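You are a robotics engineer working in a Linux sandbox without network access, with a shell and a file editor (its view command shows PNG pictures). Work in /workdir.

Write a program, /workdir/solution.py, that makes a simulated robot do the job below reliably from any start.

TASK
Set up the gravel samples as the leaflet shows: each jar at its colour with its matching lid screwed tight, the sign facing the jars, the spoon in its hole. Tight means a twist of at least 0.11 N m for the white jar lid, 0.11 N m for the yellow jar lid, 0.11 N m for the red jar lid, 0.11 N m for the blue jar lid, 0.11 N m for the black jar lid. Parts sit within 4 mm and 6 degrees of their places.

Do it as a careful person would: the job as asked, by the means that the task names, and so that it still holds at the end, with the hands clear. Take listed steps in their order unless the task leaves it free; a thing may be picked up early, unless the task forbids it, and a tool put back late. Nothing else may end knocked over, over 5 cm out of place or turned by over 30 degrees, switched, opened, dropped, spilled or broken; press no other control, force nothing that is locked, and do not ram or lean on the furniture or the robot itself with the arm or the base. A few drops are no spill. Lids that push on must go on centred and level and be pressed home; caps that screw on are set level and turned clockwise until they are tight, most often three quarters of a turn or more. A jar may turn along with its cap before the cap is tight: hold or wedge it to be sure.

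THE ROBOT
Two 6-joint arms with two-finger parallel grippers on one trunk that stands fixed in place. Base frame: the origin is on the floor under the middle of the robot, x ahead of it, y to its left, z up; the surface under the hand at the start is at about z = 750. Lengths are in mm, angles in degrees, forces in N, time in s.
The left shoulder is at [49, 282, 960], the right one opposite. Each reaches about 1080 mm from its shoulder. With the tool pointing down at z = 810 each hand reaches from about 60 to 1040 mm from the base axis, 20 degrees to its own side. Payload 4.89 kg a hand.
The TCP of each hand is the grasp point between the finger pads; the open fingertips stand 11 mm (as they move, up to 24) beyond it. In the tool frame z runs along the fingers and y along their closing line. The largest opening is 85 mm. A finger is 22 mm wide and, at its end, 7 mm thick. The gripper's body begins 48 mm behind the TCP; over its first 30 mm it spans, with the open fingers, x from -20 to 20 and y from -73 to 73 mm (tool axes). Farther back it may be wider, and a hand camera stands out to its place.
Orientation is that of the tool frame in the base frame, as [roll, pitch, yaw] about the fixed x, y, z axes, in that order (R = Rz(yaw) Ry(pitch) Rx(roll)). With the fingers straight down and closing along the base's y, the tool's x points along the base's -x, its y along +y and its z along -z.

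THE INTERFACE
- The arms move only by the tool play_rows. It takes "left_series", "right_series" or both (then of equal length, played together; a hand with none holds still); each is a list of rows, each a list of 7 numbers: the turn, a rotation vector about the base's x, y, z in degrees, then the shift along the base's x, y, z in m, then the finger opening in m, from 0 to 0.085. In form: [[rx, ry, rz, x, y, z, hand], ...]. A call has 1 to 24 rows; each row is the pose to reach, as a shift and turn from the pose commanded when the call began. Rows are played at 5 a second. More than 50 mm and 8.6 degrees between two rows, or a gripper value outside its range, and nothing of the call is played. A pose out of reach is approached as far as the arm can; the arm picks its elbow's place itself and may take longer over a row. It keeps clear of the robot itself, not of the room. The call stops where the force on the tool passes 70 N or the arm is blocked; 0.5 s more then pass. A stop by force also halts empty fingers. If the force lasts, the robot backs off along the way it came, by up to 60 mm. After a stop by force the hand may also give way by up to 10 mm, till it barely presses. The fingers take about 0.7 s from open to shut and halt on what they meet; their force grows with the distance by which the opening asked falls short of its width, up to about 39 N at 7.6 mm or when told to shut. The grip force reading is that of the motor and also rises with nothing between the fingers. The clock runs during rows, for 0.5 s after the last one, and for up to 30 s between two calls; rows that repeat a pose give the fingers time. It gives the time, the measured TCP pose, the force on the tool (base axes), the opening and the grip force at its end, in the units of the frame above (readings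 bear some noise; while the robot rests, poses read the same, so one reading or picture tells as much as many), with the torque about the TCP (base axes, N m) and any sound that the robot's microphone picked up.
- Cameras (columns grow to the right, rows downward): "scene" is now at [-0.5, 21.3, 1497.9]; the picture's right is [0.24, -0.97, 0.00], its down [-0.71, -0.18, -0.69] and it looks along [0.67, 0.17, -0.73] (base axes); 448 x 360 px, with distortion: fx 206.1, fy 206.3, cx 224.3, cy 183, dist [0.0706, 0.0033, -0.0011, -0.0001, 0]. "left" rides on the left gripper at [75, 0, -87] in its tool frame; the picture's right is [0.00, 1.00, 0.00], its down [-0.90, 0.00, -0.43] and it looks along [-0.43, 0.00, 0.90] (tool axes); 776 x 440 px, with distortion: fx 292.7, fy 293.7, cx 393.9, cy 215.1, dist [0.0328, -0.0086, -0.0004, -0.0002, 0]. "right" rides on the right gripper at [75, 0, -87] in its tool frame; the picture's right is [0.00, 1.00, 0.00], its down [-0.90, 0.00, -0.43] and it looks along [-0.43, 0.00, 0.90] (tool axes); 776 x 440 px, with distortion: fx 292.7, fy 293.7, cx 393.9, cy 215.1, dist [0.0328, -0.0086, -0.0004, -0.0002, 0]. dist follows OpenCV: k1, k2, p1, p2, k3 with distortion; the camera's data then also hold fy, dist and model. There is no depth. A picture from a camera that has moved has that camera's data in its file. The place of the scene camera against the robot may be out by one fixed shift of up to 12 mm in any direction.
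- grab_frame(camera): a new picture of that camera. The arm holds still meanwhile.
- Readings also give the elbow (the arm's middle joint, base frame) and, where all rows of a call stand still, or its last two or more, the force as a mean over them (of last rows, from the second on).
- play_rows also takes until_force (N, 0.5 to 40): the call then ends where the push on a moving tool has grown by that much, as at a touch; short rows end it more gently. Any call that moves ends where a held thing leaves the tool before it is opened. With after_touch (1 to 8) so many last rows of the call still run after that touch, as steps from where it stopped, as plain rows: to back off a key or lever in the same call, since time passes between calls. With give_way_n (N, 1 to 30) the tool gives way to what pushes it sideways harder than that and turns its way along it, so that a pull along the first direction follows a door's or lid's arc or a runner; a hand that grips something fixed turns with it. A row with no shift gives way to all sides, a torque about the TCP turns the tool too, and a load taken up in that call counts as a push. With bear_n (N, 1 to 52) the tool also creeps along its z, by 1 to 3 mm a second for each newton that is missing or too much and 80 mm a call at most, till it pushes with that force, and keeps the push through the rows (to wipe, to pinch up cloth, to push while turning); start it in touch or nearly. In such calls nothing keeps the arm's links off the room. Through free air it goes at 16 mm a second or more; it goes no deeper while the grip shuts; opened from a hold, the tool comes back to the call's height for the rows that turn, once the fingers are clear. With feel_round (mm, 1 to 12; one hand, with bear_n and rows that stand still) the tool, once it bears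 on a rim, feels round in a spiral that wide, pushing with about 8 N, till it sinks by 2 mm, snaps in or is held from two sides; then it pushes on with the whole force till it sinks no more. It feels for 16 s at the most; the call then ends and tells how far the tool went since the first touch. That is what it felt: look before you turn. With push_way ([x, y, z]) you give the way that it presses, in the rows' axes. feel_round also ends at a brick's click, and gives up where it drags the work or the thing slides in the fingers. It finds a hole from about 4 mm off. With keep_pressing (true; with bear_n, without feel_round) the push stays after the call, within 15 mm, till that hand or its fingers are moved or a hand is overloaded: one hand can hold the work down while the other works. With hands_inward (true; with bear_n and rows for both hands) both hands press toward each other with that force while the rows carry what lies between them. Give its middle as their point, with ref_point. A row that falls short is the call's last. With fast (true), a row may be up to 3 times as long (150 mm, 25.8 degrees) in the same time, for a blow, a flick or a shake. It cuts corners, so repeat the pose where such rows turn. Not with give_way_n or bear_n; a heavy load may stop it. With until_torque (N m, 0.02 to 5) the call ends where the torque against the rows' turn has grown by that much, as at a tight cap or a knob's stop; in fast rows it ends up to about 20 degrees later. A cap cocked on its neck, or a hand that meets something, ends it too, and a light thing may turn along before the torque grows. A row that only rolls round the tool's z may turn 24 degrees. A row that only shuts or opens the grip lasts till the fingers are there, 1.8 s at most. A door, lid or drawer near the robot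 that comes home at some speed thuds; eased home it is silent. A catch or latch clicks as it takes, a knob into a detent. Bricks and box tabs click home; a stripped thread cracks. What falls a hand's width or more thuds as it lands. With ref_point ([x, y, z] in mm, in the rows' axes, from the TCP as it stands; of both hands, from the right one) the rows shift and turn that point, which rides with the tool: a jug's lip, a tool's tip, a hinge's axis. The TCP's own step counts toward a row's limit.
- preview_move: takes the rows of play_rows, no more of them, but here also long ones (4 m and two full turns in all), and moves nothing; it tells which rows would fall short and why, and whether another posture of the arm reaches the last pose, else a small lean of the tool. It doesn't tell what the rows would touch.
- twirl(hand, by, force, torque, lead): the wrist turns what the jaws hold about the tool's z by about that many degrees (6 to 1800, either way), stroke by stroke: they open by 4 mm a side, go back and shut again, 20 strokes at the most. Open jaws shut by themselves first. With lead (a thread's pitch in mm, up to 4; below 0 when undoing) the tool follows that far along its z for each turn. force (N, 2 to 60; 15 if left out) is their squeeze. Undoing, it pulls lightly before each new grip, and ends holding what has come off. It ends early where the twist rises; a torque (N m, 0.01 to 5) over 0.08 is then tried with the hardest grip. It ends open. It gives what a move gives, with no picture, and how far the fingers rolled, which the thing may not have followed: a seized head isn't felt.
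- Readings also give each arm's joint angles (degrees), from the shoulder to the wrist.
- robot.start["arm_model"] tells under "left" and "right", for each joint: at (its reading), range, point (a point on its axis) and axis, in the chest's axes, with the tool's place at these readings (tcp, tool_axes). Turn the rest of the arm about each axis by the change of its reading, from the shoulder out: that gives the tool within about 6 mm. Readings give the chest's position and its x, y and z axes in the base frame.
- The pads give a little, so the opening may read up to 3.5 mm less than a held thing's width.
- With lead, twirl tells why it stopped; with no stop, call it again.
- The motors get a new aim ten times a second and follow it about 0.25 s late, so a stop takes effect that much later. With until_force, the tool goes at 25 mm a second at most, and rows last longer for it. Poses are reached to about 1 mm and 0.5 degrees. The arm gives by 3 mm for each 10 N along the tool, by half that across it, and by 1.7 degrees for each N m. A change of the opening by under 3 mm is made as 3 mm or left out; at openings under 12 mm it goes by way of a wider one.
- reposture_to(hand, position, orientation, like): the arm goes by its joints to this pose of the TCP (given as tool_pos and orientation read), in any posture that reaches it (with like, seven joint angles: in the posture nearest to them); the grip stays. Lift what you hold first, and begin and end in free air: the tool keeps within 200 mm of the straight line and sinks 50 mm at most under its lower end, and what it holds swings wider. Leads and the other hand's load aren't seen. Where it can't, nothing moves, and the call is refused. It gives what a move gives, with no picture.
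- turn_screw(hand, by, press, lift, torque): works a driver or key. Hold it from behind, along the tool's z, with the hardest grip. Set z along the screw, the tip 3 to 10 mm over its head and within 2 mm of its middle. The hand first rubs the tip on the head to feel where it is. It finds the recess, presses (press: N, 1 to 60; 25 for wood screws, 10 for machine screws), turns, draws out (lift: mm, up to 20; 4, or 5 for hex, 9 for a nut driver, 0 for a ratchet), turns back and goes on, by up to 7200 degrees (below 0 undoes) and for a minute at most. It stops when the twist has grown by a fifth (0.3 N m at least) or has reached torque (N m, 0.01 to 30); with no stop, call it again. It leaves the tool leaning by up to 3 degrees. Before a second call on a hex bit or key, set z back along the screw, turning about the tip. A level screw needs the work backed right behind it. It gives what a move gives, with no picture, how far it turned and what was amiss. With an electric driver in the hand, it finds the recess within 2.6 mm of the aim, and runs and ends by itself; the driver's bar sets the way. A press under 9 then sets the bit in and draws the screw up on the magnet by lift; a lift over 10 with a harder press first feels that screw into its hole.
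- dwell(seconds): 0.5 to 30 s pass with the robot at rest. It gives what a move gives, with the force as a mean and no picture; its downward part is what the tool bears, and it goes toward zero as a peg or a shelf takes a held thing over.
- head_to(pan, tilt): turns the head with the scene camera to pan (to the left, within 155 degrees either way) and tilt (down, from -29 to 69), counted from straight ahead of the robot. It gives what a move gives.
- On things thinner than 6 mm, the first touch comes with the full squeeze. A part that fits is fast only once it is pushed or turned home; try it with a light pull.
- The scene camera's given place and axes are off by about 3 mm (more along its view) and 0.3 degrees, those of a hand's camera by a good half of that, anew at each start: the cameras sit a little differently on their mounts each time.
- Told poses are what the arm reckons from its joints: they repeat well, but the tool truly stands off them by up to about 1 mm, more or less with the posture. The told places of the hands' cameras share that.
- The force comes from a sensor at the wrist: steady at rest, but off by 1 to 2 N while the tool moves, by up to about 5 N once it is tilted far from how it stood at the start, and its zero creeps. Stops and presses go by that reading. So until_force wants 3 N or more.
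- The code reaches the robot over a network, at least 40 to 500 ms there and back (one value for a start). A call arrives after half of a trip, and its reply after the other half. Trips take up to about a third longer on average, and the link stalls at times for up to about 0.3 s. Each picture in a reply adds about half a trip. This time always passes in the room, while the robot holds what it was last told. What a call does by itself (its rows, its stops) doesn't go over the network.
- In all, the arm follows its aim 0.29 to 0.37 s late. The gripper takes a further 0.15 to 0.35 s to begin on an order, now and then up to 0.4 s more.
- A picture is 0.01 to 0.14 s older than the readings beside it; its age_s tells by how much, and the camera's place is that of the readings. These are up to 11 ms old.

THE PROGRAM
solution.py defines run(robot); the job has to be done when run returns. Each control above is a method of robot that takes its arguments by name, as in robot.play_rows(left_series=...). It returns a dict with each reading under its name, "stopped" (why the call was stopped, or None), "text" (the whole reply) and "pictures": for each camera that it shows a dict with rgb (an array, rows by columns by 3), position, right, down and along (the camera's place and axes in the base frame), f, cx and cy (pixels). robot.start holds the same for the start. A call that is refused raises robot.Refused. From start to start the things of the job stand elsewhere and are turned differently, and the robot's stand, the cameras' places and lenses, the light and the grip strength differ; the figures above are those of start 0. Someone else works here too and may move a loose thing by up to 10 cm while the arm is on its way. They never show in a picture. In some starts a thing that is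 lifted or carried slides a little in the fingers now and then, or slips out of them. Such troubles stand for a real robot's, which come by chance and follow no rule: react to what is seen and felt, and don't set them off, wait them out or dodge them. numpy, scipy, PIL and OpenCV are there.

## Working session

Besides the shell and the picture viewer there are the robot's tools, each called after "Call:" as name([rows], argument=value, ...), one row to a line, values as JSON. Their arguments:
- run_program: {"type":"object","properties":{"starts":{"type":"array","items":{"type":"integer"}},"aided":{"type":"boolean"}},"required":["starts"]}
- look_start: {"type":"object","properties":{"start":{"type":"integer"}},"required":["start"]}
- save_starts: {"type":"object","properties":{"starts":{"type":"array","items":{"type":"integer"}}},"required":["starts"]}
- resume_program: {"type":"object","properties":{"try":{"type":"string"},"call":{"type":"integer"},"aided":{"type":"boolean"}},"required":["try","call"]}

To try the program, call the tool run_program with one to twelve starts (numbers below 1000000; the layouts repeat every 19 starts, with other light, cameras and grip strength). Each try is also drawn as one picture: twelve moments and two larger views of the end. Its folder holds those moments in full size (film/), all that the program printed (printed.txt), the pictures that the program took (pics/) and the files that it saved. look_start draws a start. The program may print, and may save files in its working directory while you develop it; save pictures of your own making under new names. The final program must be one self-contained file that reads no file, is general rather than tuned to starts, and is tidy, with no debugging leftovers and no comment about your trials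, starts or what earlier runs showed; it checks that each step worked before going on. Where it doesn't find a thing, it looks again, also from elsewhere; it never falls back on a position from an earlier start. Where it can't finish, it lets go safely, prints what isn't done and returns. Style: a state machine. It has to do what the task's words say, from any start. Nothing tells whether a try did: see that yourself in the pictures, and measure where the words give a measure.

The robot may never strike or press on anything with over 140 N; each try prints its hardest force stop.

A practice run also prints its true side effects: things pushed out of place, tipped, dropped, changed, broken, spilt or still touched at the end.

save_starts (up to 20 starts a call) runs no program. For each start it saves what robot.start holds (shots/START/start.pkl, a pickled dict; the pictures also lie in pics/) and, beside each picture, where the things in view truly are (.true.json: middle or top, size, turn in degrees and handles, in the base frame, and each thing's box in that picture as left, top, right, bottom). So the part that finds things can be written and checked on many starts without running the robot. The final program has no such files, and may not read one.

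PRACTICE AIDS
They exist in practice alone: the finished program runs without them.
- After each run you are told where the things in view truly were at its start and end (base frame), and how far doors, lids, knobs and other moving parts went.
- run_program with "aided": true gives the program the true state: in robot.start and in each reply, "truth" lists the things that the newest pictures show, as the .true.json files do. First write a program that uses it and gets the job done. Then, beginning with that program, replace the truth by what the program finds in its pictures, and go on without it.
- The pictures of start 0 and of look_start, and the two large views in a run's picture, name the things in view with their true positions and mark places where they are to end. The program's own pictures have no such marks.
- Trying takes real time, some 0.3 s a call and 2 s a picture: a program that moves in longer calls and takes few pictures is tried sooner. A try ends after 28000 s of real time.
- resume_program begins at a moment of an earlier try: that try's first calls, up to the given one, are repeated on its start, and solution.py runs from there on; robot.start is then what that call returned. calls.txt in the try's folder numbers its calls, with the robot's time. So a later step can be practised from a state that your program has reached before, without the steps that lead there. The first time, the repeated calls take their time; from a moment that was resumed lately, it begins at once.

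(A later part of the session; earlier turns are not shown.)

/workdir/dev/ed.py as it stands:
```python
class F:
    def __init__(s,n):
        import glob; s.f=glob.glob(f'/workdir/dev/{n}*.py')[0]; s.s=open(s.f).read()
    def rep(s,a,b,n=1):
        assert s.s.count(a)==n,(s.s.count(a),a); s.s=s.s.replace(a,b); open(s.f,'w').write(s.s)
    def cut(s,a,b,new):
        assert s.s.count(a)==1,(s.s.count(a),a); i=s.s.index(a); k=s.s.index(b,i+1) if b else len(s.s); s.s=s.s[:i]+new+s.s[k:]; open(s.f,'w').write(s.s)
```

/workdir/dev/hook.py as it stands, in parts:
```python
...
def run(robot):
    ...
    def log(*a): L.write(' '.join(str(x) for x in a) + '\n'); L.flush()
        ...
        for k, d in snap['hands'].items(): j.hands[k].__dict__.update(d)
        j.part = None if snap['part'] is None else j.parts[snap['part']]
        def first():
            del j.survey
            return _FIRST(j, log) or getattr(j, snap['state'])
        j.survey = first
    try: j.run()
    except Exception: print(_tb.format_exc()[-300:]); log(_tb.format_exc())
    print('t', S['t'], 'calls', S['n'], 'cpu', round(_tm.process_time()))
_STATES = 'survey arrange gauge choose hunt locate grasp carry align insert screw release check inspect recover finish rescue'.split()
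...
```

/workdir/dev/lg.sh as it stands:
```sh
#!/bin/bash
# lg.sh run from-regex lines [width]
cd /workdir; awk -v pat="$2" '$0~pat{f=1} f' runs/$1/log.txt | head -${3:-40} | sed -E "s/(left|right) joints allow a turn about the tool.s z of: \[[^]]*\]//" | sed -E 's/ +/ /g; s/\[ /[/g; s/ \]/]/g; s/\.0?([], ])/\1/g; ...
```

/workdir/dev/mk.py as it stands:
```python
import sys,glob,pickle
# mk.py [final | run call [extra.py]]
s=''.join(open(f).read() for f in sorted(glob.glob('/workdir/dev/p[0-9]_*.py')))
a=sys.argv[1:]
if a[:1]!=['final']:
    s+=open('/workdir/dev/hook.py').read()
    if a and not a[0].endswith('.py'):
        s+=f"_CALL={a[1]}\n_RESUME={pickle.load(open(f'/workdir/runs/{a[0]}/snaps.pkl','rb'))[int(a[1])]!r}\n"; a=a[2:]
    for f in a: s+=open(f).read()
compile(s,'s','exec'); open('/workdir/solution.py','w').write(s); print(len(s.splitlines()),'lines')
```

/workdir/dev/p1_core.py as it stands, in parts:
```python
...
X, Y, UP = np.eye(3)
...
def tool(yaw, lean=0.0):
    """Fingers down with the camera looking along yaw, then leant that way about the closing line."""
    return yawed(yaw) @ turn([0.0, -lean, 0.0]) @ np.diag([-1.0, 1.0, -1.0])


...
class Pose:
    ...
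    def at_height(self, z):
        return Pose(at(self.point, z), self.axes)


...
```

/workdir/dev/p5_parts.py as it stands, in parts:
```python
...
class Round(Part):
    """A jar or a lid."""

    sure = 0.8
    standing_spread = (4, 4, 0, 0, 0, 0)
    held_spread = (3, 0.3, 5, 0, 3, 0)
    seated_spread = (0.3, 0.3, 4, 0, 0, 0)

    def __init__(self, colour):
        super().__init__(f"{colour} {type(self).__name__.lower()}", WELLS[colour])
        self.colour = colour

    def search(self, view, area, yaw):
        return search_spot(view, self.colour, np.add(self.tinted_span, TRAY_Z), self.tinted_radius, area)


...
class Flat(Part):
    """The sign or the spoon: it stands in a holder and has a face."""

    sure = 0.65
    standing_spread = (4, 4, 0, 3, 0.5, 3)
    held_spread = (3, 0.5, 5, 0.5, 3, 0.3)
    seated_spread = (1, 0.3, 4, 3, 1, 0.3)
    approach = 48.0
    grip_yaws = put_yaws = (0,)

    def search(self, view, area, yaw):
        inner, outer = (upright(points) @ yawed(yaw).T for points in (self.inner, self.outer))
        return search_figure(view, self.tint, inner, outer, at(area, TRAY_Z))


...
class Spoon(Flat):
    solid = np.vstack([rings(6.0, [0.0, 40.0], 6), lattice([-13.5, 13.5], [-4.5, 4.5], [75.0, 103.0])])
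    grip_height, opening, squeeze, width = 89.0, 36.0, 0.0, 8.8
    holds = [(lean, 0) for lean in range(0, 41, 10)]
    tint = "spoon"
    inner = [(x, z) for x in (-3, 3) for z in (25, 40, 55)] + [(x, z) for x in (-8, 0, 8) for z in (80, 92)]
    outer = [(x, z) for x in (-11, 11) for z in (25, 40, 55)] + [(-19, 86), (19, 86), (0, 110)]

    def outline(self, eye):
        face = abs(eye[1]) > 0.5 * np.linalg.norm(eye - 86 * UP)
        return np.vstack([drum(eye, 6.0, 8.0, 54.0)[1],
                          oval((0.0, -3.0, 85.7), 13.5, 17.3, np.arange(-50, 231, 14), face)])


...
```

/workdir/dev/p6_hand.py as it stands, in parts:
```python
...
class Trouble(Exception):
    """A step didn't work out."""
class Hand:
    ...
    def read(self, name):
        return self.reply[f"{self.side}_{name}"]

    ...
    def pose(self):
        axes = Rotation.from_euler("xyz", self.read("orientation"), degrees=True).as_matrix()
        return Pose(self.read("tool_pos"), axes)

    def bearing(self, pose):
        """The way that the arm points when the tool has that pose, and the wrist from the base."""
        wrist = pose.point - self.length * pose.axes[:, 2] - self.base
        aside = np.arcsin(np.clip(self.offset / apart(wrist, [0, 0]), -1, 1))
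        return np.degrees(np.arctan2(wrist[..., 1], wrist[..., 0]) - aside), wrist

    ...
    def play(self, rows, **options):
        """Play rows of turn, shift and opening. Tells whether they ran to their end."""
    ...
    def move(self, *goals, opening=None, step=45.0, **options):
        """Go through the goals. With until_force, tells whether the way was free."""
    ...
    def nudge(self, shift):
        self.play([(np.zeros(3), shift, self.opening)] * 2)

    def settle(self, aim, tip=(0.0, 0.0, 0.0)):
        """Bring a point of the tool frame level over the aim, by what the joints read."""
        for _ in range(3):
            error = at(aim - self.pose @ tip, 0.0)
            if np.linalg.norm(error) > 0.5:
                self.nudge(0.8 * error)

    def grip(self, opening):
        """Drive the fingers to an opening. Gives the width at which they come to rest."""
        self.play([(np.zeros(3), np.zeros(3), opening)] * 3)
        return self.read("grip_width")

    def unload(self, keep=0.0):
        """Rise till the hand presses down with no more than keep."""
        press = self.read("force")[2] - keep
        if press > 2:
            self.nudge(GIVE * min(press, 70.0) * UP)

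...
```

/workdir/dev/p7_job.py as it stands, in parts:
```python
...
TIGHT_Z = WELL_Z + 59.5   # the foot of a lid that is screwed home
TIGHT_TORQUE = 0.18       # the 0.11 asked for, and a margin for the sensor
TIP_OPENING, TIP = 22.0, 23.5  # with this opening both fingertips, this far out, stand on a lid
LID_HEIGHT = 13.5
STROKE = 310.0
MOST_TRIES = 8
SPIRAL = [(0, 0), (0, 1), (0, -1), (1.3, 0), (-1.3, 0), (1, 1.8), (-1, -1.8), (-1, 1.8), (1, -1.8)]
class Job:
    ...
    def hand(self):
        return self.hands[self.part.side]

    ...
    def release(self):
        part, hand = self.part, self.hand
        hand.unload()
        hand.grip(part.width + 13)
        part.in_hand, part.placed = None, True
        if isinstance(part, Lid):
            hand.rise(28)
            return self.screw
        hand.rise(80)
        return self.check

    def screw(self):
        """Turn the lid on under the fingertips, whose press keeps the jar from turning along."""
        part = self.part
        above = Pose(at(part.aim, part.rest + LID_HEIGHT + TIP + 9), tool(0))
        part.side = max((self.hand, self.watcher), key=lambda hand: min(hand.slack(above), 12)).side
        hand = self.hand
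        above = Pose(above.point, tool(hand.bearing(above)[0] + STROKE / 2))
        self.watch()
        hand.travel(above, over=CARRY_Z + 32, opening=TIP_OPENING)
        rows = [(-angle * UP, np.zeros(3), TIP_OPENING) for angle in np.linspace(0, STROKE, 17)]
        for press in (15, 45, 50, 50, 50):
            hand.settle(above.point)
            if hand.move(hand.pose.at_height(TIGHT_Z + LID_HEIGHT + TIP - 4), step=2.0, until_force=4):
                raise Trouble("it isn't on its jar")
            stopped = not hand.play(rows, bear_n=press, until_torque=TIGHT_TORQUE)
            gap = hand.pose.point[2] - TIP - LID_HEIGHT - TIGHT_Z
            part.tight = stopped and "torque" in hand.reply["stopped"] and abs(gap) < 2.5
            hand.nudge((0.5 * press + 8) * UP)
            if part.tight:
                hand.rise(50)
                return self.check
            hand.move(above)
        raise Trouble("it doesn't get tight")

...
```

```bash
cd /workdir; grep -B6 -A3 -m1 "MOVED black gravel" runs/016_start0/log.txt | sed -E 's/ +/ /g' | cut -c1-200; dev/lg.sh 016_start0 '== locate sign' 100 190
```

```text
 STAND met 1.00 [670. 81.1 -87.3] err [-1. 0.1 -0.3]
 FIT black lid 1 met 0.57 [668.2 -16. 851.6] d [-2.6 -0.7 -1. ] [ 0. 2.2 -0. ] err [-0.8 1. -0.4] tilt 1
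 FIT black jar 1 met 0.75 [668.6 -16.3 793. ] d [ 1.2 0. -0. ] [ 0. 0. -0.] err [-1.4 -0.3 -0. ] tilt 0
== insert black lid call 312 t582.8
 313 t585.0 r 3r [ -1.6 -1.7 0.3 -0.2 0.2 -11.8 30. ] {'until_force': 5} > [670.8 -17. 860. ] [-179.7 -2.2 -47.1] F [0.6 0.1 0.3] M [0.0, 0.12, 0.0] w 40.8 34.8 
 314 t586.1 r 2r [ 0. 0. 0. -0.6 -0.1 0. 30. ] > [669.7 -17.4 859.9] [-179.7 -2.2 -47.1] F [ 0.7 0.5 -0.1] M [-0.07, 0.14, -0.02] w 40.8 35.6 
 MOVED black gravel jar [670.0, -16.0, 793.0] -> [669.0, -17.0, 796.0] -94.0 -> -94.0 tilt 0
 315 t588.2 r 8r [ 0. 0. 0. 0. 0. -15.5 30. ] {'until_force': 4} > [669.7 -16.8 851.5] [-179.7 -2.2 -47.1] F [ 1.2 0.3 -1.4] M [0.03, 0.18, -0.02] w 40.8 35.2 stopped in row 7 (right hand): TOUCH; the
== release black lid call 315 t588.2
 MOVED black gravel jar [669.0, -17.0, 796.0] -> [669.0, -17.0, 793.0] -94.0 -> -94.0 tilt 0
== locate sign call 332 t626.9
 333 t629.5 r 9r [-23.1 -30.9 40.7 22.4 -121.9 -13.9 85] > [693.9 -136.9 921.7] [179.8 38.4 164.6] F [1 2.4 0.6] M [-0.27, 0.21, -0.27] w 85.2 0.1 
 334 look right
 335 t632.1 r 8r [-0.2 0.4 50.3 8.9 -49.8 -0.7 85] > [702.9 -187 921.1] [179.9 37.8 -144.9] F [0.7 1.5 0.7] M [-0.22, 0.19, -0.09] w 85.2 0.1 
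 336 look right
 FIT sign 37 met 0.65 [750.8 -149.9 816.5] d [-0.3 1.4 0] [1.6 -0.5 -0.7] err [-0.2 0.1 0.5] tilt 4
== grasp sign call 336 t632.1
 337 t641.5 r 10r [-34.7 18.2 52.1 49.7 36.5 -5.1 32] > [753 -150.5 915.6] [-179.8 -0.1 -90.5] F [0.7 -0.1 0.1] M [0.02, 0.12, -0.01] w 32 0.1 
 338 t644.2 r 10r [0.1 0.2 -0.2 -0.4 0 -47.6 32] {force: 5} > [752.5 -150.7 868] [-179.8 0 -90.6] F [1.3 -0.3 0.4] M [0.06, 0.22, 0] w 32 0.2 
 MOVED green sample spoon [745, -252, 806] -> [740, -252, 806] -90 -> -90 tilt 0
 MOVED lid tray [670, -170, 760] -> [666, -170, 760] -90 -> -90 tilt 0
 339 t646.2 r 3r [0 0 0 0 0 0 0] > [752.4 -150.7 867.9] [179.6 -0.2 -91.1] F [0.5 0 -0.1] M [0, 0.21, 0.02] w 2.8 33.6 
 340 t647.8 r 4r [0 0 0 0 0 25 0] > [752.3 -150.6 893] [179.7 -0.2 -91.1] F [0.8 0.2 -1.1] M [0, 0.16, -0.02] w 2.8 33.4 
== carry sign call 340 t647.8
 341 t651.1 r 13r [0.2 -0.3 3.8 -48.2 229.7 66.9 0] > [704.1 79.3 959.7] [-179.9 0.3 -86.9] F [0.6 -0.3 -0.5] M [0.07, 0.09, 0] w 2.8 33.6 
== align sign call 341 t651.1
 342 look right
 343 look left
 STAND met 1.00 [672 78.7 -87.3] err [1 -2.3 -0.3]
 STAND met 0.73 [670 80.8 -87.1] err [-1 -0.2 -0.1]
 FIT sign 1 met 0.49 [704 79.2 908] d [0.5 -0.2 -0.3] [-0 0.5 -0] err [0 -0.8 11] tilt 0
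 FIT sign 11 met 0.96 [703.9 79.3 896.8] d [0.9 -0.3 -11.5] [-0 0.1 0.1] err [-0.1 -0.7 -0.2] tilt 0
== insert sign call 343 t651.1
 344 t655.9 r 14r [-0.4 0 -0.3 -1.9 3.5 -51.3 0] {force: 5} > [702.3 83 908.3] [-179.8 -0.1 -87.4] F [0.8 0.1 0.4] M [-0.01, 0.17, 0.01] w 2.8 33.7 
 345 t659.8 r 16r [0 0 0 0 0 -31 0] {force: 4} > [702.7 82.8 883.1] [-179.8 0.1 -87.3] F [1.1 0.2 0.1] M [0, 0.16, 0.01] w 2.8 33.6 stopped in row 16 (right hand): TOUCH; the commanded pose 
== release sign call 345 t659.8
 346 t661.5 r 3r [0 0 0 0 0 0 15.8] > [702.7 82.8 883.1] [-179.8 0.1 -87.3] F [1 0 0.1] M [0.01, 0.17, 0] w 16 0 
 347 t663.9 r 8r [0 0 0 0 0 80 15.8] > [702.1 82.5 963.1] [-179.8 0.1 -87.3] F [1.7 0 -1.1] M [0.02, 0.28, -0.03] w 16 0 
== check sign call 347 t663.9
 348 look left
 STAND met 1.00 [672 78.7 -87.3] err [1 -2.3 -0.3]
 FIT sign 2 met 0.85 [701.5 80.5 820.9] d [0.4 -0 0.4] [2.2 -0.7 0.1] err [0.5 -2.5 -0.1] tilt 2
== choose sign call 348 t663.9
 349 t665.8 l 4r [0 0.1 -0.1 4.7 -108 -0.2 85] > [525.5 1.4 1008.5] [-180 40.1 170.8] F [-0.6 -2.2 0.9] M [0.31, -0.03, 0.19] w 85.2 0 
== locate spoon call 349 t665.8
 350 t669.8 r 16r [27.7 -34 -103.2 -18 -320.1 -42.1 85] > [684.1 -237.8 921.4] [179.8 37.9 164.7] F [1.3 1.7 0.5] M [-0.18, 0.23, -0.18] w 85.2 0 
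 351 look right
 352 t672.4 r 8r [-0.1 -0.1 50.2 8.7 -48.9 -0.4 85] > [692.8 -286.5 920.8] [179.8 38 -144.8] F [0.9 1.2 0.7] M [-0.18, 0.2, -0.1] w 85.2 0 
 353 look right
 FIT spoon 37 met 0.73 [739.9 -252.3 805.5] d [-0.4 0.8 0] [-0 -0.1 2.1] err [-0.1 -0.3 -0.5] tilt 0
== grasp spoon call 353 t672.4
 354 t676 r 12r [-35.5 17.4 54.6 47.1 34.1 -29.8 36] > [739.7 -252.1 890.4] [-179.6 0.1 -87.7] F [1 -0.3 0.3] M [0.04, 0.17, 0.01] w 36 0 
 355 t678.8 r 10r [-0.1 0.4 -0.2 0.2 -0.3 -47.4 36] {force: 5} > [740.1 -252.5 843.8] [179.9 0 -88.2] F [1 0 0.3] M [0.01, 0.18, 0.02] w 36 0.1 
 356 t680.7 r 3r [0 0 0 0 0 0 0] > [740.2 -252.6 844] [179.9 0 -88.2] F [1.3 -0.3 0.4] M [0.05, 0.2, 0.02] w 8.4 39.1 
 357 t682.3 r 4r [0 0 0 0 0 25 0] > [740.1 -252.9 868.9] [179.9 0 -88.2] F [1.3 0.2 -0.3] M [0, 0.2, -0.02] w 8.4 39.1 
== carry spoon call 357 t682.3
 358 t686.5 r 17r [0 -0.1 0.9 -31 225.1 67.1 0] > [709.2 -27.2 935.6] [179.8 -0.3 -87.2] F [0.9 -0.5 0] M [0.08, 0.18, -0.01] w 8.4 38.6 
== align spoon call 358 t686.5
 359 look right
 360 look left
 STAND met 0.97 [672.1 78.3 -87.3] err [1.1 -2.7 -0.3]
 STAND met 0.86 [670.6 80.9 -87.3] err [-0.4 -0.1 -0.3]
 FIT spoon 1 met 0.83 [707.6 -26.8 896.5] d [-0.5 -1 -0.6] [0.5 -0 0] err [-1.4 0.2 -1.5] tilt 0
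== insert spoon call 360 t686.5
 361 t690.5 r 13r [0.3 -0.2 -0.1 -1.5 1.6 -62.6 0] {force: 5} > [707.9 -25.8 873.3] [-179.8 0.3 -87.2] F [1.3 0.2 0.2] M [-0.04, 0.19, -0.01] w 8.4 38.7 
 362 t691.6 r 2r [0 0 0 -0.4 -0.3 0 0] > [706.8 -26.1 873.3] [-179.8 0.3 -87.2] F [1 0.1 0.2] M [-0.02, 0.16, 0.01] w 8.4 38.7 
 363 t692.8 r 2r [0 0 0 0.5 -0 0 0] > [707.8 -25.7 873.1] [-179.8 0.3 -87.2] F [1.3 -0.2 0.3] M [0.02, 0.19, 0] w 8.4 39.3 
 364 t694 r 2r [0 0 0 -0.3 -0.3 0 0] > [707.5 -27.2 873.3] [-179.8 0.3 -87.2] F [1.2 0 0] M [0, 0.22, 0] w 8.4 39.2 
 365 t697.8 r 16r [0 0 0 0 0 -31 0] {force: 4} > [707.7 -26.6 847.7] [-179.8 0.3 -87.2] F [1.5 0.3 1] M [-0.01, 0.23, -0.01] w 8.4 38.5 stopped in row 16 (right hand): TOUCH; the commanded p
== release spoon call 365 t697.8
 MOVED black gravel jar [671, -15, 793] -> [668, -15, 794] -104 -> -105 tilt 4
 MOVED black jar lid [671, -15, 825] -> [666, -15, 826] 163 -> 161 tilt 3
 366 t699.6 r 3r [0 0 0 0 0 0 21.8] > [708.7 -26.8 849.7] [-179.7 0.4 -87.2] F [3.6 -0.4 3.3] M [0.06, 0.25, 0] w 21.6 0 
 MOVED black jar lid [666, -15, 826] -> [670, -15, 825] 161 -> 161 tilt 0
 367 t702 r 8r [0 0 0 0 0 80 21.8] > [707.3 -26.6 927.5] [-179.8 0.3 -87.2] F [1.1 0.1 -0.6] M [0, 0.19, -0.03] w 22 0.1 
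== check spoon call 367 t702.0
 368 look left
 STAND met 0.97 [672.1 78.4 -87.3] err [1.1 -2.6 -0.3]
 FIT spoon 2 met 1.00 [709.2 -28.5 807.8] d [0.2 0 -1.7] [-0.2 0.3 0] err [1.2 -2.5 -2.2] tilt 0
== choose spoon call 368 t702.0
== inspect call 368 t702.0
 369 t705.3 l 11r [3.2 40 8.8 14.3 418.7 -5.5 85] > [539.7 420.5 1003.1] [180 -0.1 179.8] F [0 -1 0.7] M [0.14, -0.01, -0.01] w 85.2 0 
 370 t708.3 r 11r [34.6 -19.6 -62.6 -126.4 57.2 35.6 85] > [580.5 30.6 963.9] [179.8 38 -152.5] F [1.4 1 0.8] M [-0.17, 0.26, -0.07] w 85.2 0 
 371 look right
 372 t710.5 r 6r [-0.2 -0 -40 -9 69.8 -0.8 85] > [571.6 100.4 962.4] [179.9 37.9 167.7] F [1.8 1.4 0.3] M [-0.17, 0.27, -0.18] w 85.2 0.1 
 373 look right
 STAND met 1.00 [671.3 81.3 -87] err [0.3 0.3 0]
 FIT black jar 2 met 0.92 [670.2 -14.8 792.9] d [-0.1 -0.2 -0.1] [0 -0 0] err [0.2 0.2 -0.1] tilt 0
 FIT blue jar 2 met 0.88 [668 32.8 793.7] d [0.3 0.1 0.7] [-0 0 0] err [-1 0.8 0.7] tilt 0
 FIT red jar 2 met 0.91 [665.2 81.5 793.4] d [-0.5 -0.1 0.4] [0 -0 0] err [-0.8 0.5 0.4] tilt 0
 FIT yellow jar 2 met 0.92 [663 128.6 793.4] d [0.3 0.2 0.4] [0 0 0] err [-1 0.6 0.4] tilt 0
 FIT white jar 2 met 0.83 [660.1 177.5 792.9] d [-0.6 -0.1 -0.1] [0 -0 -0] err [-0.9 0.5 -0.1] tilt 0
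 FIT white lid 2 met 0.91 [659.8 177.6 825] d [-0.7 -0.4 0.8] [0 0 0] err [-1.2 0.6 0] tilt 0
 FIT yellow lid 2 met 0.96 [662.9 128.6 825.1] d [0.4 0.1 0.9] [0 0 0] err [-1.1 0.6 0.1] tilt 0
 FIT red lid 2 met 0.92 [664.9 81.6 825.2] d [-0.6 -0.4 0.9] [0 -0 -0] err [-1.1 0.6 0.2] tilt 0
 FIT blue lid 2 met 0.92 [667.9 32.8 825.2] d [0.3 -0 1] [0 0 0] err [-1.1 0.8 0.2] tilt 0
 FIT black lid 2 met 0.90 [670.2 -14.8 824.5] d [-0.1 -0.2 0.3] [-0 0 0] err [0.2 0.2 -0.5] tilt 0
 FIT sign 2 met 0.79 [700.7 83.4 821] d [0 -0.2 0.5] [2.2 -0.5 -0] err [-0.3 0.4 -0] tilt 2
 FIT spoon 2 met 0.88 [707.4 -25.2 810.2] d [0.2 0 0.7] [1.8 0.1 0.1] err [-0.6 0.8 0.2] tilt 0
== finish call 373 t710.5
 374 t713.6 l 4r [0 0 0 0 0 1 85] > [539.6 420.7 1004.1] [179.9 -0.1 179.8] F [0.6 -0.7 0.8] M [0.1, 0.09, -0.01] w 85.2 0.1 
 375 t714.8 l 2r [-0.1 -0.1 0.2 0.2 -0.6 -1.1 85] > [540 419.4 1002.8] [179.9 -0.1 -179.7] F [0.9 -0.7 1.2] M [0.11, 0.12, -0.01] w 85.2 0.1 
 376 t716.4 r 4r [0 0 0 0 0 1 85] > [571.7 99.9 963.5] [179.9 37.9 167.7] F [1.7 1.4 0.5] M [-0.14, 0.27, -0.19] w 85.2 0 
 377 t719.7 r 13r [4 37.8 11.8 -31.9 -519.8 39.5 85] > [540 -419.2 1003.5] [-179.7 0.1 180] F [1.1 -0.3 -0.1] M [0.04, 0.15, -0.01] w 85.2 0.1 
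```

```bash
cd /workdir; cat > /tmp/e.py <<'E'
exec(open('/workdir/dev/ed.py').read())
f=F('p7')
f.rep("STROKE = 310.0\n","STROKE, LAST_STROKE = 280.0, 40.0\n")
f.rep("tool(hand.bearing(above)[0] + STROKE / 2))","tool(hand.bearing(above)[0] + (STROKE + LAST_STROKE) / 2))")
f.cut("        rows = [(-angle * UP, np.zeros(3), TIP_OPENING)","            if part.tight:\n",'''        for press in (15, 35, 45, 45, 45):
            hand.settle(above.point)
            if hand.move(hand.pose.at_height(TIGHT_Z + LID_HEIGHT + TIP - 4), step=2.0, until_force=4):
                raise Trouble("it isn't on its jar")
            hand.twist(STROKE, 14, press, 0.75 * TIGHT_TORQUE)
            if press > 15 and abs(hand.pose.point[2] - TIP - LID_HEIGHT - TIGHT_Z) < 3:
                part.tight = hand.twist(LAST_STROKE, 10, 50, TIGHT_TORQUE)
            hand.nudge((0.5 * max(hand.read("force")[2], 0.0) + 9) * UP)
''')
f.rep("hand.grip(part.width + 13)","hand.grip(part.width + part.loosening)")
g=F('p6')
g.rep('''    def unload(self''','''    def twist(self, angle, count, press, torque):
        """Turn clockwise in count rows while pressing down. Tells whether that torque was met."""
        angles = [0.0, 0.0, *np.linspace(0, angle, count + 1)]
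        self.play([(-a * UP, np.zeros(3), self.opening) for a in angles], bear_n=press, until_torque=torque)
        return "torque" in (self.reply["stopped"] or "")

    def unload(self''')
g=F('p5')
g.rep("grip_height, opening, squeeze, width = 89.0, 36.0, 0.0, 8.8","grip_height, opening, squeeze, width = 97.0, 36.0, 0.0, 8.8")
g.rep("    sure = 0.8\n","    sure = 0.8\n    loosening = 13.0\n")
g.rep("    sure = 0.65\n","    sure = 0.65\n    loosening = 9.0\n")
h=F('hook')
h.rep("    print('t', S['t']","    log('END', {k: (t['centre'], t['yaw'], t['tilt']) for k, t in T.items()})\n    print('t', S['t']")
E
python3 /tmp/e.py && python3 dev/mk.py
```

```text
1385 lines
```

Call:
run_program(starts=[1,2,3,5,6,7], aided=true)

```text
start 1: the program ran to its end; ended at 709 s after 401 calls; force stops 0; side effects: none; picture: runs/017_start1/film.png
truly, at the start (base frame, mm): wooden sample stand middle [849.0, -47.0, 764.0], turned 94.0 degrees; white gravel jar middle [878.0, 159.0, 789.0], turned -89.0 degrees; yellow gravel jar middle [752.0, 293.0, 789.0], turned -89.0 degrees; red gravel jar middle [815.0, 226.0, 789.0], turned -89.0 degrees; blue gravel jar middle [754.0, 157.0, 789.0], turned -89.0 degrees; black gravel jar middle [876.0, 295.0, 789.0], turned -89.0 degrees; gravel sign middle [888.0, -302.0, 816.0], turned -93.0 degrees; green sample spoon middle [875.0, -404.0, 806.0], turned -93.0 degrees; white jar lid middle [737.0, -313.0, 761.0], turned -93.0 degrees; yellow jar lid middle [733.0, -381.0, 761.0], turned -93.0 degrees; red jar lid middle [803.0, -352.0, 761.0], turned -93.0 degrees; blue jar lid middle [808.0, -278.0, 761.0], turned -93.0 degrees; black jar lid middle [741.0, -246.0, 761.0], turned -93.0 degrees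; jar tray middle [815.0, 226.0, 756.0], turned -89.0 degrees; lid tray middle [805.0, -318.0, 760.0], turned -93.0 degrees
truly, at the end (base frame, mm): wooden sample stand middle [724.0, -62.0, 764.0], turned -90.0 degrees; white gravel jar middle [719.0, 35.0, 793.0], turned -87.0 degrees; yellow gravel jar middle [719.0, -14.0, 793.0], turned -97.0 degrees; red gravel jar middle [719.0, -62.0, 793.0], turned -96.0 degrees; blue gravel jar middle [719.0, -110.0, 793.0], turned -87.0 degrees; black gravel jar middle [720.0, -159.0, 793.0], turned -93.0 degrees; gravel sign middle [757.0, -61.0, 820.0], turned -90.0 degrees; green sample spoon middle [757.0, -169.0, 810.0], turned -90.0 degrees; white jar lid middle [719.0, 35.0, 825.0], turned -168.0 degrees; yellow jar lid middle [719.0, -14.0, 825.0], turned -177.0 degrees; red jar lid middle [719.0, -62.0, 825.0], turned -176.0 degrees; blue jar lid middle [719.0, -110.0, 825.0], turned -167.0 degrees; black jar lid middle [720.0, -159.0, 825.0], turned 165.0 degrees; lid tray middle [805.0, -317.0, 760.0], turned -93.0 degrees; jar tray middle [815.0, 226.0, 756.0], turned -89.0 degrees
truly, parts that move: on/off key slides from 0 (shut) to 2 (open) mm: -0 at the start, -0 to -0 on the way, -0 at the end; tare key slides from 0 (shut) to 2 (open) mm: -0 at the start, -0 to -0 on the way, -0 at the end; tape roll turns from 0 (shut) to 360 (open) degrees: 0 at the start, 0 to 0 on the way, 0 at the end
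insert (black jar): it doesn't go in
insert (white jar): it doesn't go in
All parts are in place.
t 709.2 calls 401 cpu 32

start 2: the program ran to its end; ended at 752 s after 346 calls; force stops 0; side effects: none; picture: runs/017_start2/film.png
truly, at the start (base frame, mm): wooden sample stand middle [781.0, -3.0, 764.0], turned 180.0 degrees; white gravel jar middle [839.0, 151.0, 789.0], turned -94.0 degrees; yellow gravel jar middle [723.0, 295.0, 789.0], turned -94.0 degrees; red gravel jar middle [781.0, 223.0, 789.0], turned -94.0 degrees; blue gravel jar middle [715.0, 159.0, 789.0], turned -94.0 degrees; black gravel jar middle [847.0, 287.0, 789.0], turned -94.0 degrees; gravel sign middle [833.0, -277.0, 816.0], turned -89.0 degrees; green sample spoon middle [829.0, -379.0, 806.0], turned -89.0 degrees; white jar lid middle [684.0, -301.0, 761.0], turned -89.0 degrees; yellow jar lid middle [686.0, -369.0, 761.0], turned -89.0 degrees; red jar lid middle [753.0, -334.0, 761.0], turned -89.0 degrees; blue jar lid middle [751.0, -259.0, 761.0], turned -89.0 degrees; black jar lid middle [683.0, -233.0, 761.0], turned -89.0 degrees; lid tray middle [752.0, -299.0, 760.0], turned -89.0 degrees; tare key middle [944.0, -415.0, 777.0], slid to -0.0 (shut 0.0, open 2.0); jar tray middle [781.0, 223.0, 756.0], turned -94.0 degrees
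truly, at the end (base frame, mm): wooden sample stand middle [670.0, -48.0, 764.0], turned -90.0 degrees; white gravel jar middle [665.0, 49.0, 793.0], turned -90.0 degrees; yellow gravel jar middle [665.0, 0.0, 793.0], turned -87.0 degrees; red gravel jar middle [665.0, -47.0, 793.0], turned -97.0 degrees; blue gravel jar middle [665.0, -95.0, 793.0], turned -90.0 degrees; black gravel jar middle [665.0, -143.0, 793.0], turned -94.0 degrees; gravel sign middle [702.0, -47.0, 820.0], turned -90.0 degrees; green sample spoon middle [702.0, -156.0, 810.0], turned -90.0 degrees; white jar lid middle [665.0, 49.0, 825.0], turned -171.0 degrees; yellow jar lid middle [665.0, 0.0, 825.0], turned -169.0 degrees; red jar lid middle [665.0, -47.0, 825.0], turned -178.0 degrees; blue jar lid middle [665.0, -95.0, 825.0], turned -170.0 degrees; black jar lid middle [665.0, -143.0, 825.0], turned 165.0 degrees; lid tray middle [747.0, -299.0, 760.0], turned -89.0 degrees; jar tray middle [781.0, 223.0, 756.0], turned -94.0 degrees
truly, parts that move: tare key slides from 0 (shut) to 2 (open) mm: -0 at the start, -0 to -0 on the way, -0 at the end; on/off key slides from 0 (shut) to 2 (open) mm: -0 at the start, -0 to -0 on the way, -0 at the end; tape roll turns from 0 (shut) to 360 (open) degrees: 0 at the start, 0 to 0 on the way, 0 at the end
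All parts are in place.
t 751.8 calls 346 cpu 38

start 3: the program ran to its end; ended at 743 s after 394 calls; force stops 0; side effects: none; picture: runs/017_start3/film.png
truly, at the start (base frame, mm): wooden sample stand middle [895.0, -13.0, 764.0], turned 111.0 degrees; white gravel jar middle [882.0, 202.0, 789.0], turned -90.0 degrees; yellow gravel jar middle [758.0, 338.0, 789.0], turned -90.0 degrees; red gravel jar middle [820.0, 270.0, 789.0], turned -90.0 degrees; blue gravel jar middle [758.0, 202.0, 789.0], turned -90.0 degrees; black gravel jar middle [882.0, 338.0, 789.0], turned -90.0 degrees; gravel sign middle [889.0, -260.0, 816.0], turned -93.0 degrees; green sample spoon middle [877.0, -362.0, 806.0], turned -93.0 degrees; white jar lid middle [738.0, -273.0, 761.0], turned -93.0 degrees; yellow jar lid middle [735.0, -340.0, 761.0], turned -93.0 degrees; red jar lid middle [805.0, -311.0, 761.0], turned -93.0 degrees; blue jar lid middle [808.0, -236.0, 761.0], turned -93.0 degrees; black jar lid middle [742.0, -205.0, 761.0], turned -93.0 degrees; jar tray middle [820.0, 270.0, 756.0], turned -90.0 degrees; lid tray middle [806.0, -276.0, 760.0], turned -93.0 degrees
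truly, at the end (base frame, mm): wooden sample stand middle [722.0, -21.0, 764.0], turned -90.0 degrees; white gravel jar middle [718.0, 74.0, 793.0], turned -91.0 degrees; yellow gravel jar middle [718.0, 26.0, 793.0], turned -90.0 degrees; red gravel jar middle [717.0, -20.0, 793.0], turned -94.0 degrees; blue gravel jar middle [717.0, -70.0, 793.0], turned -92.0 degrees; black gravel jar middle [717.0, -118.0, 793.0], turned -89.0 degrees; gravel sign middle [754.0, -21.0, 820.0], turned -90.0 degrees; green sample spoon middle [753.0, -130.0, 810.0], turned -91.0 degrees; white jar lid middle [718.0, 74.0, 825.0], turned -173.0 degrees; yellow jar lid middle [718.0, 26.0, 825.0], turned -171.0 degrees; red jar lid middle [717.0, -20.0, 825.0], turned -175.0 degrees; blue jar lid middle [717.0, -70.0, 825.0], turned -173.0 degrees; black jar lid middle [717.0, -118.0, 825.0], turned 169.0 degrees; lid tray middle [806.0, -276.0, 760.0], turned -93.0 degrees; jar tray middle [820.0, 270.0, 756.0], turned -90.0 degrees
truly, parts that move: on/off key slides from 0 (shut) to 2 (open) mm: -0 at the start, -0 to -0 on the way, -0 at the end; tare key slides from 0 (shut) to 2 (open) mm: -0 at the start, -0 to -0 on the way, -0 at the end
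insert (blue jar): it doesn't go in
All parts are in place.
t 742.8 calls 394 cpu 37

start 5: the program ran to its end; ended at 520 s after 202 calls; force stops 0; side effects: none; picture: runs/017_start5/film.png
truly, at the start (base frame, mm): wooden sample stand middle [782.0, -16.0, 764.0], turned 153.0 degrees; white gravel jar middle [815.0, 192.0, 789.0], turned -90.0 degrees; yellow gravel jar middle [692.0, 328.0, 789.0], turned -90.0 degrees; red gravel jar middle [754.0, 260.0, 789.0], turned -90.0 degrees; blue gravel jar middle [691.0, 192.0, 789.0], turned -90.0 degrees; black gravel jar middle [816.0, 328.0, 789.0], turned -90.0 degrees; gravel sign middle [846.0, -267.0, 816.0], turned -90.0 degrees; green sample spoon middle [839.0, -369.0, 806.0], turned -90.0 degrees; white jar lid middle [696.0, -286.0, 761.0], turned -90.0 degrees; yellow jar lid middle [696.0, -354.0, 761.0], turned -90.0 degrees; red jar lid middle [764.0, -321.0, 761.0], turned -90.0 degrees; blue jar lid middle [764.0, -246.0, 761.0], turned -90.0 degrees; black jar lid middle [697.0, -218.0, 761.0], turned -90.0 degrees; lid tray middle [764.0, -286.0, 760.0], turned -90.0 degrees; jar tray middle [754.0, 260.0, 756.0], turned -90.0 degrees; tare key middle [944.0, -415.0, 777.0], slid to -0.0 (shut 0.0, open 2.0)
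truly, at the end (base frame, mm): wooden sample stand middle [764.0, -27.0, 764.0], turned -90.0 degrees; white gravel jar middle [815.0, 192.0, 789.0], turned -90.0 degrees; yellow gravel jar middle [692.0, 328.0, 789.0], turned -90.0 degrees; red gravel jar middle [754.0, 260.0, 789.0], turned -90.0 degrees; blue gravel jar middle [691.0, 192.0, 789.0], turned -90.0 degrees; black gravel jar middle [816.0, 328.0, 789.0], turned -90.0 degrees; gravel sign middle [846.0, -267.0, 816.0], turned -90.0 degrees; green sample spoon middle [839.0, -369.0, 806.0], turned -90.0 degrees; white jar lid middle [696.0, -286.0, 761.0], turned -90.0 degrees; yellow jar lid middle [696.0, -354.0, 761.0], turned -90.0 degrees; red jar lid middle [764.0, -321.0, 761.0], turned -90.0 degrees; blue jar lid middle [764.0, -246.0, 761.0], turned -90.0 degrees; black jar lid middle [697.0, -218.0, 761.0], turned -90.0 degrees; lid tray middle [764.0, -286.0, 760.0], turned -90.0 degrees; jar tray middle [754.0, 260.0, 756.0], turned -90.0 degrees
truly, parts that move: tare key slides from 0 (shut) to 2 (open) mm: -0 at the start, -0 to -0 on the way, -0 at the end; on/off key slides from 0 (shut) to 2 (open) mm: -0 at the start, -0 to -0 on the way, -0 at the end
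gauge (stand): the stand doesn't show
gauge (stand): the stand doesn't show
gauge (stand): the stand doesn't show
gauge (stand): the stand doesn't show
gauge (stand): the stand doesn't show
gauge (stand): the stand doesn't show
gauge (stand): the stand doesn't show
Not done: black jar, blue jar, red jar, yellow jar, white jar, white lid, yellow lid, red lid, blue lid, black lid, sign, spoon
t 520.2 calls 202 cpu 82

start 6: the program ran to its end; ended at 742 s after 333 calls; force stops 0; side effects: none; picture: runs/017_start6/film.png
truly, at the start (base frame, mm): wooden sample stand middle [800.0, -27.0, 764.0], turned -137.0 degrees; white gravel jar middle [838.0, 177.0, 789.0], turned -97.0 degrees; yellow gravel jar middle [731.0, 327.0, 789.0], turned -97.0 degrees; red gravel jar middle [784.0, 252.0, 789.0], turned -97.0 degrees; blue gravel jar middle [714.0, 192.0, 789.0], turned -97.0 degrees; black gravel jar middle [854.0, 312.0, 789.0], turned -97.0 degrees; gravel sign middle [851.0, -250.0, 816.0], turned -90.0 degrees; green sample spoon middle [845.0, -352.0, 806.0], turned -90.0 degrees; white jar lid middle [702.0, -270.0, 761.0], turned -90.0 degrees; yellow jar lid middle [702.0, -338.0, 761.0], turned -90.0 degrees; red jar lid middle [770.0, -305.0, 761.0], turned -90.0 degrees; blue jar lid middle [770.0, -230.0, 761.0], turned -90.0 degrees; black jar lid middle [702.0, -202.0, 761.0], turned -90.0 degrees; lid tray middle [770.0, -270.0, 760.0], turned -90.0 degrees; jar tray middle [784.0, 252.0, 756.0], turned -97.0 degrees; tare key middle [944.0, -415.0, 777.0], slid to -0.0 (shut 0.0, open 2.0)
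truly, at the end (base frame, mm): wooden sample stand middle [801.0, -27.0, 764.0], turned -137.0 degrees; white gravel jar middle [868.0, 43.0, 793.0], turned -137.0 degrees; yellow gravel jar middle [833.0, 10.0, 793.0], turned -137.0 degrees; red gravel jar middle [798.0, -23.0, 793.0], turned -131.0 degrees; blue gravel jar middle [763.0, -56.0, 793.0], turned -134.0 degrees; black gravel jar middle [729.0, -89.0, 793.0], turned -143.0 degrees; gravel sign middle [823.0, -51.0, 820.0], turned -137.0 degrees; green sample spoon middle [744.0, -125.0, 810.0], turned -137.0 degrees; white jar lid middle [868.0, 43.0, 825.0], turned 124.0 degrees; yellow jar lid middle [833.0, 10.0, 825.0], turned 143.0 degrees; red jar lid middle [798.0, -23.0, 825.0], turned 148.0 degrees; blue jar lid middle [763.0, -56.0, 825.0], turned 145.0 degrees; black jar lid middle [729.0, -89.0, 825.0], turned 117.0 degrees; lid tray middle [767.0, -270.0, 760.0], turned -90.0 degrees; jar tray middle [784.0, 252.0, 756.0], turned -97.0 degrees
truly, parts that move: tare key slides from 0 (shut) to 2 (open) mm: -0 at the start, -0 to -0 on the way, -0 at the end; on/off key slides from 0 (shut) to 2 (open) mm: -0 at the start, -0 to -0 on the way, -0 at the end; tape roll turns from 0 (shut) to 360 (open) degrees: 0 at the start, 0 to 0 on the way, 0 at the end
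All parts are in place.
t 741.6 calls 333 cpu 24

start 7: the program ran to its end; ended at 238 s after 131 calls; force stops 0; side effects: none; picture: runs/017_start7/film.png
truly, at the start (base frame, mm): wooden sample stand middle [776.0, 114.0, 764.0], turned 29.0 degrees; white gravel jar middle [834.0, 319.0, 789.0], turned -101.0 degrees; yellow gravel jar middle [737.0, 476.0, 789.0], turned -101.0 degrees; red gravel jar middle [786.0, 398.0, 789.0], turned -101.0 degrees; blue gravel jar middle [712.0, 342.0, 789.0], turned -101.0 degrees; black gravel jar middle [859.0, 453.0, 789.0], turned -101.0 degrees; gravel sign middle [851.0, -100.0, 816.0], turned -90.0 degrees; green sample spoon middle [845.0, -202.0, 806.0], turned -90.0 degrees; white jar lid middle [702.0, -120.0, 761.0], turned -90.0 degrees; yellow jar lid middle [702.0, -188.0, 761.0], turned -90.0 degrees; red jar lid middle [770.0, -155.0, 761.0], turned -90.0 degrees; blue jar lid middle [770.0, -80.0, 761.0], turned -90.0 degrees; black jar lid middle [702.0, -52.0, 761.0], turned -90.0 degrees; jar tray middle [786.0, 398.0, 756.0], turned -101.0 degrees; lid tray middle [770.0, -120.0, 760.0], turned -90.0 degrees; gravel sample leaflet middle [1060.0, 255.0, 883.0], turned -90.0 degrees
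truly, at the end (base frame, mm): wooden sample stand middle [669.0, 133.0, 764.0], turned -90.0 degrees; white gravel jar middle [834.0, 319.0, 789.0], turned -101.0 degrees; yellow gravel jar middle [663.0, 180.0, 793.0], turned -90.0 degrees; red gravel jar middle [662.0, 132.0, 793.0], turned -85.0 degrees; blue gravel jar middle [662.0, 85.0, 793.0], turned -91.0 degrees; black gravel jar middle [662.0, 37.0, 793.0], turned -91.0 degrees; gravel sign middle [851.0, -100.0, 816.0], turned -90.0 degrees; green sample spoon middle [845.0, -202.0, 806.0], turned -90.0 degrees; white jar lid middle [702.0, -120.0, 761.0], turned -90.0 degrees; yellow jar lid middle [702.0, -188.0, 761.0], turned -90.0 degrees; red jar lid middle [770.0, -155.0, 761.0], turned -90.0 degrees; blue jar lid middle [770.0, -80.0, 761.0], turned -90.0 degrees; black jar lid middle [702.0, -52.0, 761.0], turned -90.0 degrees; jar tray middle [786.0, 398.0, 756.0], turned -101.0 degrees
truly, parts that move: on/off key slides from 0 (shut) to 2 (open) mm: -0 at the start, -0 to -0 on the way, -0 at the end; tare key slides from 0 (shut) to 2 (open) mm: -0 at the start, -0 to -0 on the way, -0 at the end
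locate (white jar): the left hand falls short of its aim
recover (white jar): the right hand falls short of its aim
recover (white jar): the right hand falls short of its aim
recover (white jar): the right hand falls short of its aim
recover (white jar): the right hand falls short of its aim
recover (white jar): the right hand falls short of its aim
recover (white jar): the right hand falls short of its aim
recover (white jar): the right hand falls short of its aim
recover (white jar): the right hand falls short of its aim
Not done: white jar, white lid, yellow lid, red lid, blue lid, black lid, sign, spoon
t 238.3 calls 131 cpu 21
```

```bash
cd /workdir; dev/lg.sh 017_start1 '== align black jar' 22 170; echo; dev/lg.sh 017_start5 '== gauge' 18 170; echo; dev/lg.sh 017_start7 '== choose yellow jar' 12 420; grep -c MOVED runs/017*/log.txt
```

```text
== align black jar call 56 t118.6
 57 look left
 58 look right
 STAND met 0.91 [721.6 -63.1 -89.4] err [-0.4 -1.1 0.6]
 STAND met 0.91 [724.3 -61.5 -89.7] err [2.3 0.5 0.3]
 FIT black jar 1 met 0.52 [717.4 -159 881.5] d [0.7 -0.7 0.6] [0 -0.3 0] err [0.4 1 0.5] tilt 0
 FIT black jar 11 met 0.61 [717.3 -158.3 881.1] d [2.6 -0.6 0.2] [0 -2.3 0] err [0.3 1.7 0.1] tilt 0
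== insert black jar call 58 t118.6
 59 t123.3 l 13r [-2.3 -0.1 -0.2 1.4 1.7 -63.1 25] {force: 5} > [718.7 -157.7 842.3] [179.5 2.2 90] F [0 0.4 -1] M [-0.05, 0.01, 0] w 37.9 33.5 
 60 t124.4 l 2r [0 0 0 -0.9 -0.2 0 25] > [718 -157.6 841.7] [179.5 2.1 90] F [0.1 0.2 -1.1] M [-0.02, 0.01, 0] w 37.9 33.9 
 61 t125.4 l 2r [0 0 0 -0.3 -0.3 0 25] > [718.1 -157.6 841.7] [179.5 2.1 90] F [0.4 0.2 -1.5] M [-0.03, 0.06, -0.01] w 37.9 34 
 62 t126.5 l 2r [0 0 0 -0.4 -0.3 0 25] > [717.2 -158.7 842] [179.5 2.2 90] F [0.2 0.5 -1] M [-0.07, 0.03, -0.01] w 37.9 33.8 
 63 t128.2 l 16r [0 0 0 0 0 -31 25] {force: 4} > [717.3 -158.5 836.6] [179.5 2.2 90] F [0.4 0.3 0] M [-0.05, 0.05, 0] w 37.9 34.4 stopped in row 6 (left hand): TOUCH; the
 64 t129.3 l 2r [0 0 0 0 0 5.4 25] > [717.2 -158.4 841.7] [179.5 2.1 90] F [0.1 0.3 -1.1] M [-0.06, 0.02, -0.01] w 37.9 34 
 65 t130.3 l 2r [0 0 0 1.1 0.3 0 25] > [718.2 -158.5 841.3] [179.5 2.1 90] F [-0.3 0.1 -1.3] M [-0.02, -0.04, -0.01] w 37.9 33.4 
 66 t131.4 l 2r [0 0 0 0.3 0.4 0 25] > [718.3 -157.2 841.9] [179.5 2.2 90] F [-0.2 -0.1 -1] M [0.01, -0.01, -0.01] w 37.9 33.9 
 67 t132.4 l 2r [0 0 0 0.2 -0.6 0 25] > [718.2 -158.4 841.8] [179.5 2.1 90] F [-0.2 0.1 -0.9] M [-0.01, -0.02, -0.01] w 37.9 33.1 
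 68 t134.2 l 16r [0 0 0 0 0 -31 25] {force: 4} > [718.1 -158.7 836.4] [179.5 2.2 90] F [0 0.3 0.4] M [-0.02, 0.04, -0.01] w 37.9 34.2 stopped in row 6 (left hand): TOUCH;
 69 t135.2 l 2r [0 0 0 0 0 5.5 25] > [718.5 -158.6 841.7] [179.5 2.1 90] F [0.3 0.2 -1.2] M [-0.01, 0.05, -0.02] w 37.9 33.5 
 70 t136.3 l 2r [0 0 0 -1.5 0.5 0 25] > [716.8 -157.8 842.1] [179.5 2.1 90] F [0.5 0.5 -1.6] M [-0.07, 0.07, -0.02] w 37.9 33.8 
 71 t138 l 16r [0 0 0 0 0 -31 25] {force: 4} > [717 -157 835] [179.5 2.1 90] F [0 0.7 -0.4] M [0, 0.01, 0.01] w 37.9 33.8 stopped in row 6 (left hand): TOUCH; the command
 72 t139.1 l 2r [0 0 0 0 0 7 25] > [717.1 -158.3 842.9] [179.5 2.2 90] F [-0.3 0.2 -1.4] M [-0.03, -0.04, -0.01] w 37.9 33.4 

== gauge call 27 t67.3
 28 t76.1 l 12r [0.1 0 50 139.3 -445.5 -81.1 85] > [679.2 -25.5 923] [179.9 -0.1 -130.2] F [-0.4 -0.1 0.4] M [0.02, -0.05, 0.04] w 85.3 0.1 
 29 look left
 30 t80.3 l 13r [-0.1 -0.1 -89.8 1.3 -17.7 -0.2 85] > [680.9 -43.2 922.5] [180 0.1 140.3] F [-0.1 0.2 0.7] M [-0.01, 0.01, 0.01] w 85.3 0.1 
 31 look left
 32 t84.5 l 13r [0.1 0 -90.3 -18.6 -1.6 0.3 85] > [662.6 -44.6 923.3] [-180 0 50] F [-0.2 0.6 0.2] M [-0.05, -0.01, 0.02] w 85.3 0.1 
 33 look left
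 34 t88.3 l 11r [-23.3 2 69.1 -13.1 46.3 -5.3 85] > [649.2 1.7 917.9] [-179.9 22.3 119.9] F [-0.6 1.7 0.5] M [-0.21, -0.06, -0.02] w 85.3 0.1 
 35 look left
 STAND met 0.37 [670.4 -37 -89.9] err [1.4 -1 0.1]
 STAND met 0.34 [670.7 -39.1 -90.3] err [1.7 -3.1 -0.3]
!! Trouble the stand doesnt show
== recover call 35 t88.3
 36 t91.6 l 4r [0 0 0 0 0 1 85] > [649.2 1.5 918.9] [-179.9 22.3 119.8] F [-1.4 1.8 0.3] M [-0.22, -0.16, 0.03] w 85.3 0.1 
 37 t94.8 l 11r [11.8 20.1 59.4 -109.2 418.4 84.1 85] > [539.7 419.7 1003.1] [179.8 -0.1 -179.9] F [-0.4 0.4 0.4] M [-0.04, -0.06, 0.02] w 85.3 0.1 
 38 t96.6 r 4r [0 0 0 0 0 1 85] > [539.1 -419.8 1003.7] [179.7 -0.1 -179.8] F [-0.2 -0.1 -0.2] M [0.01, -0.04, 0] w 85.3 0 
 39 t98.1 r 2r [-0.3 -0.1 -0.2 0.7 -0.3 -0.7 85] > [540.2 -419.8 1002.9] [-179.8 -0.1 179.7] F [-0.3 -0.7 0.5] M [0.09, -0.04, -0.01] w 85.3 0 
== survey call 39 t98.1

== choose yellow jar call 117 t218.1
 118 t219.6 r 3r [-0 0.1 0 1.7 47.5 0.2 85] > [481.2 189.7 1009.2] [180 40.1 -168] F [-2 -1.7 -0.3] M [0.2, -0.34, 0.09] w 85.2 0.1 
== locate white jar call 118 t219.6
 119 t221.5 l 12r [0 0.3 -10.3 181.6 136.8 -38.5 62] > [738.8 238 917.9] [-179.9 0.1 85.3] F [0.4 0 -0.3] M [0.01, 0.07, -0.03] w 61.7 0.1 left hand out of reach, approached as far as the arm can: row 5 (row 5: the arm would meet the other arm; short by 18 mm and 1 degrees)
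!! Trouble the left hand falls short of its aim
== recover white jar call 119 t221.5
 120 t222.3 r 2r [-0 0.1 0 -12.3 -1.9 8.3 85] > [481.3 189.5 1009.2] [179.9 40.1 -168] F [-1.9 -1.3 -0.2] M [0.15, -0.27, 0.03] w 85.2 0.1 right hand out of reach, approached as far as the arm can: row 1 (row 1: the arm would meet the other arm; short by 15 mm and 0 degrees)
!! Trouble the right hand falls short of its aim
== recover white jar call 120 t222.3
 121 t223.2 r 2r [-0.1 0.1 -0 -24.4 -4.3 16.9 85] > [481.3 189.5 1009.2] [179.9 40.1 -168] F [-2.1 -1.6 -0.3] M [0.19, -0.31, 0.06] w 85.2 0 right hand out of reach, approached as far as the arm can: row 1 (row 1: the arm would meet the other arm; short by 30 mm and 0 degrees)
!! Trouble the right hand falls short of its aim
== recover white jar call 121 t223.2
runs/017_start1/log.txt:4
runs/017_start2/log.txt:6
runs/017_start3/log.txt:6
runs/017_start5/log.txt:7
runs/017_start6/log.txt:4
runs/017_start7/log.txt:4
```

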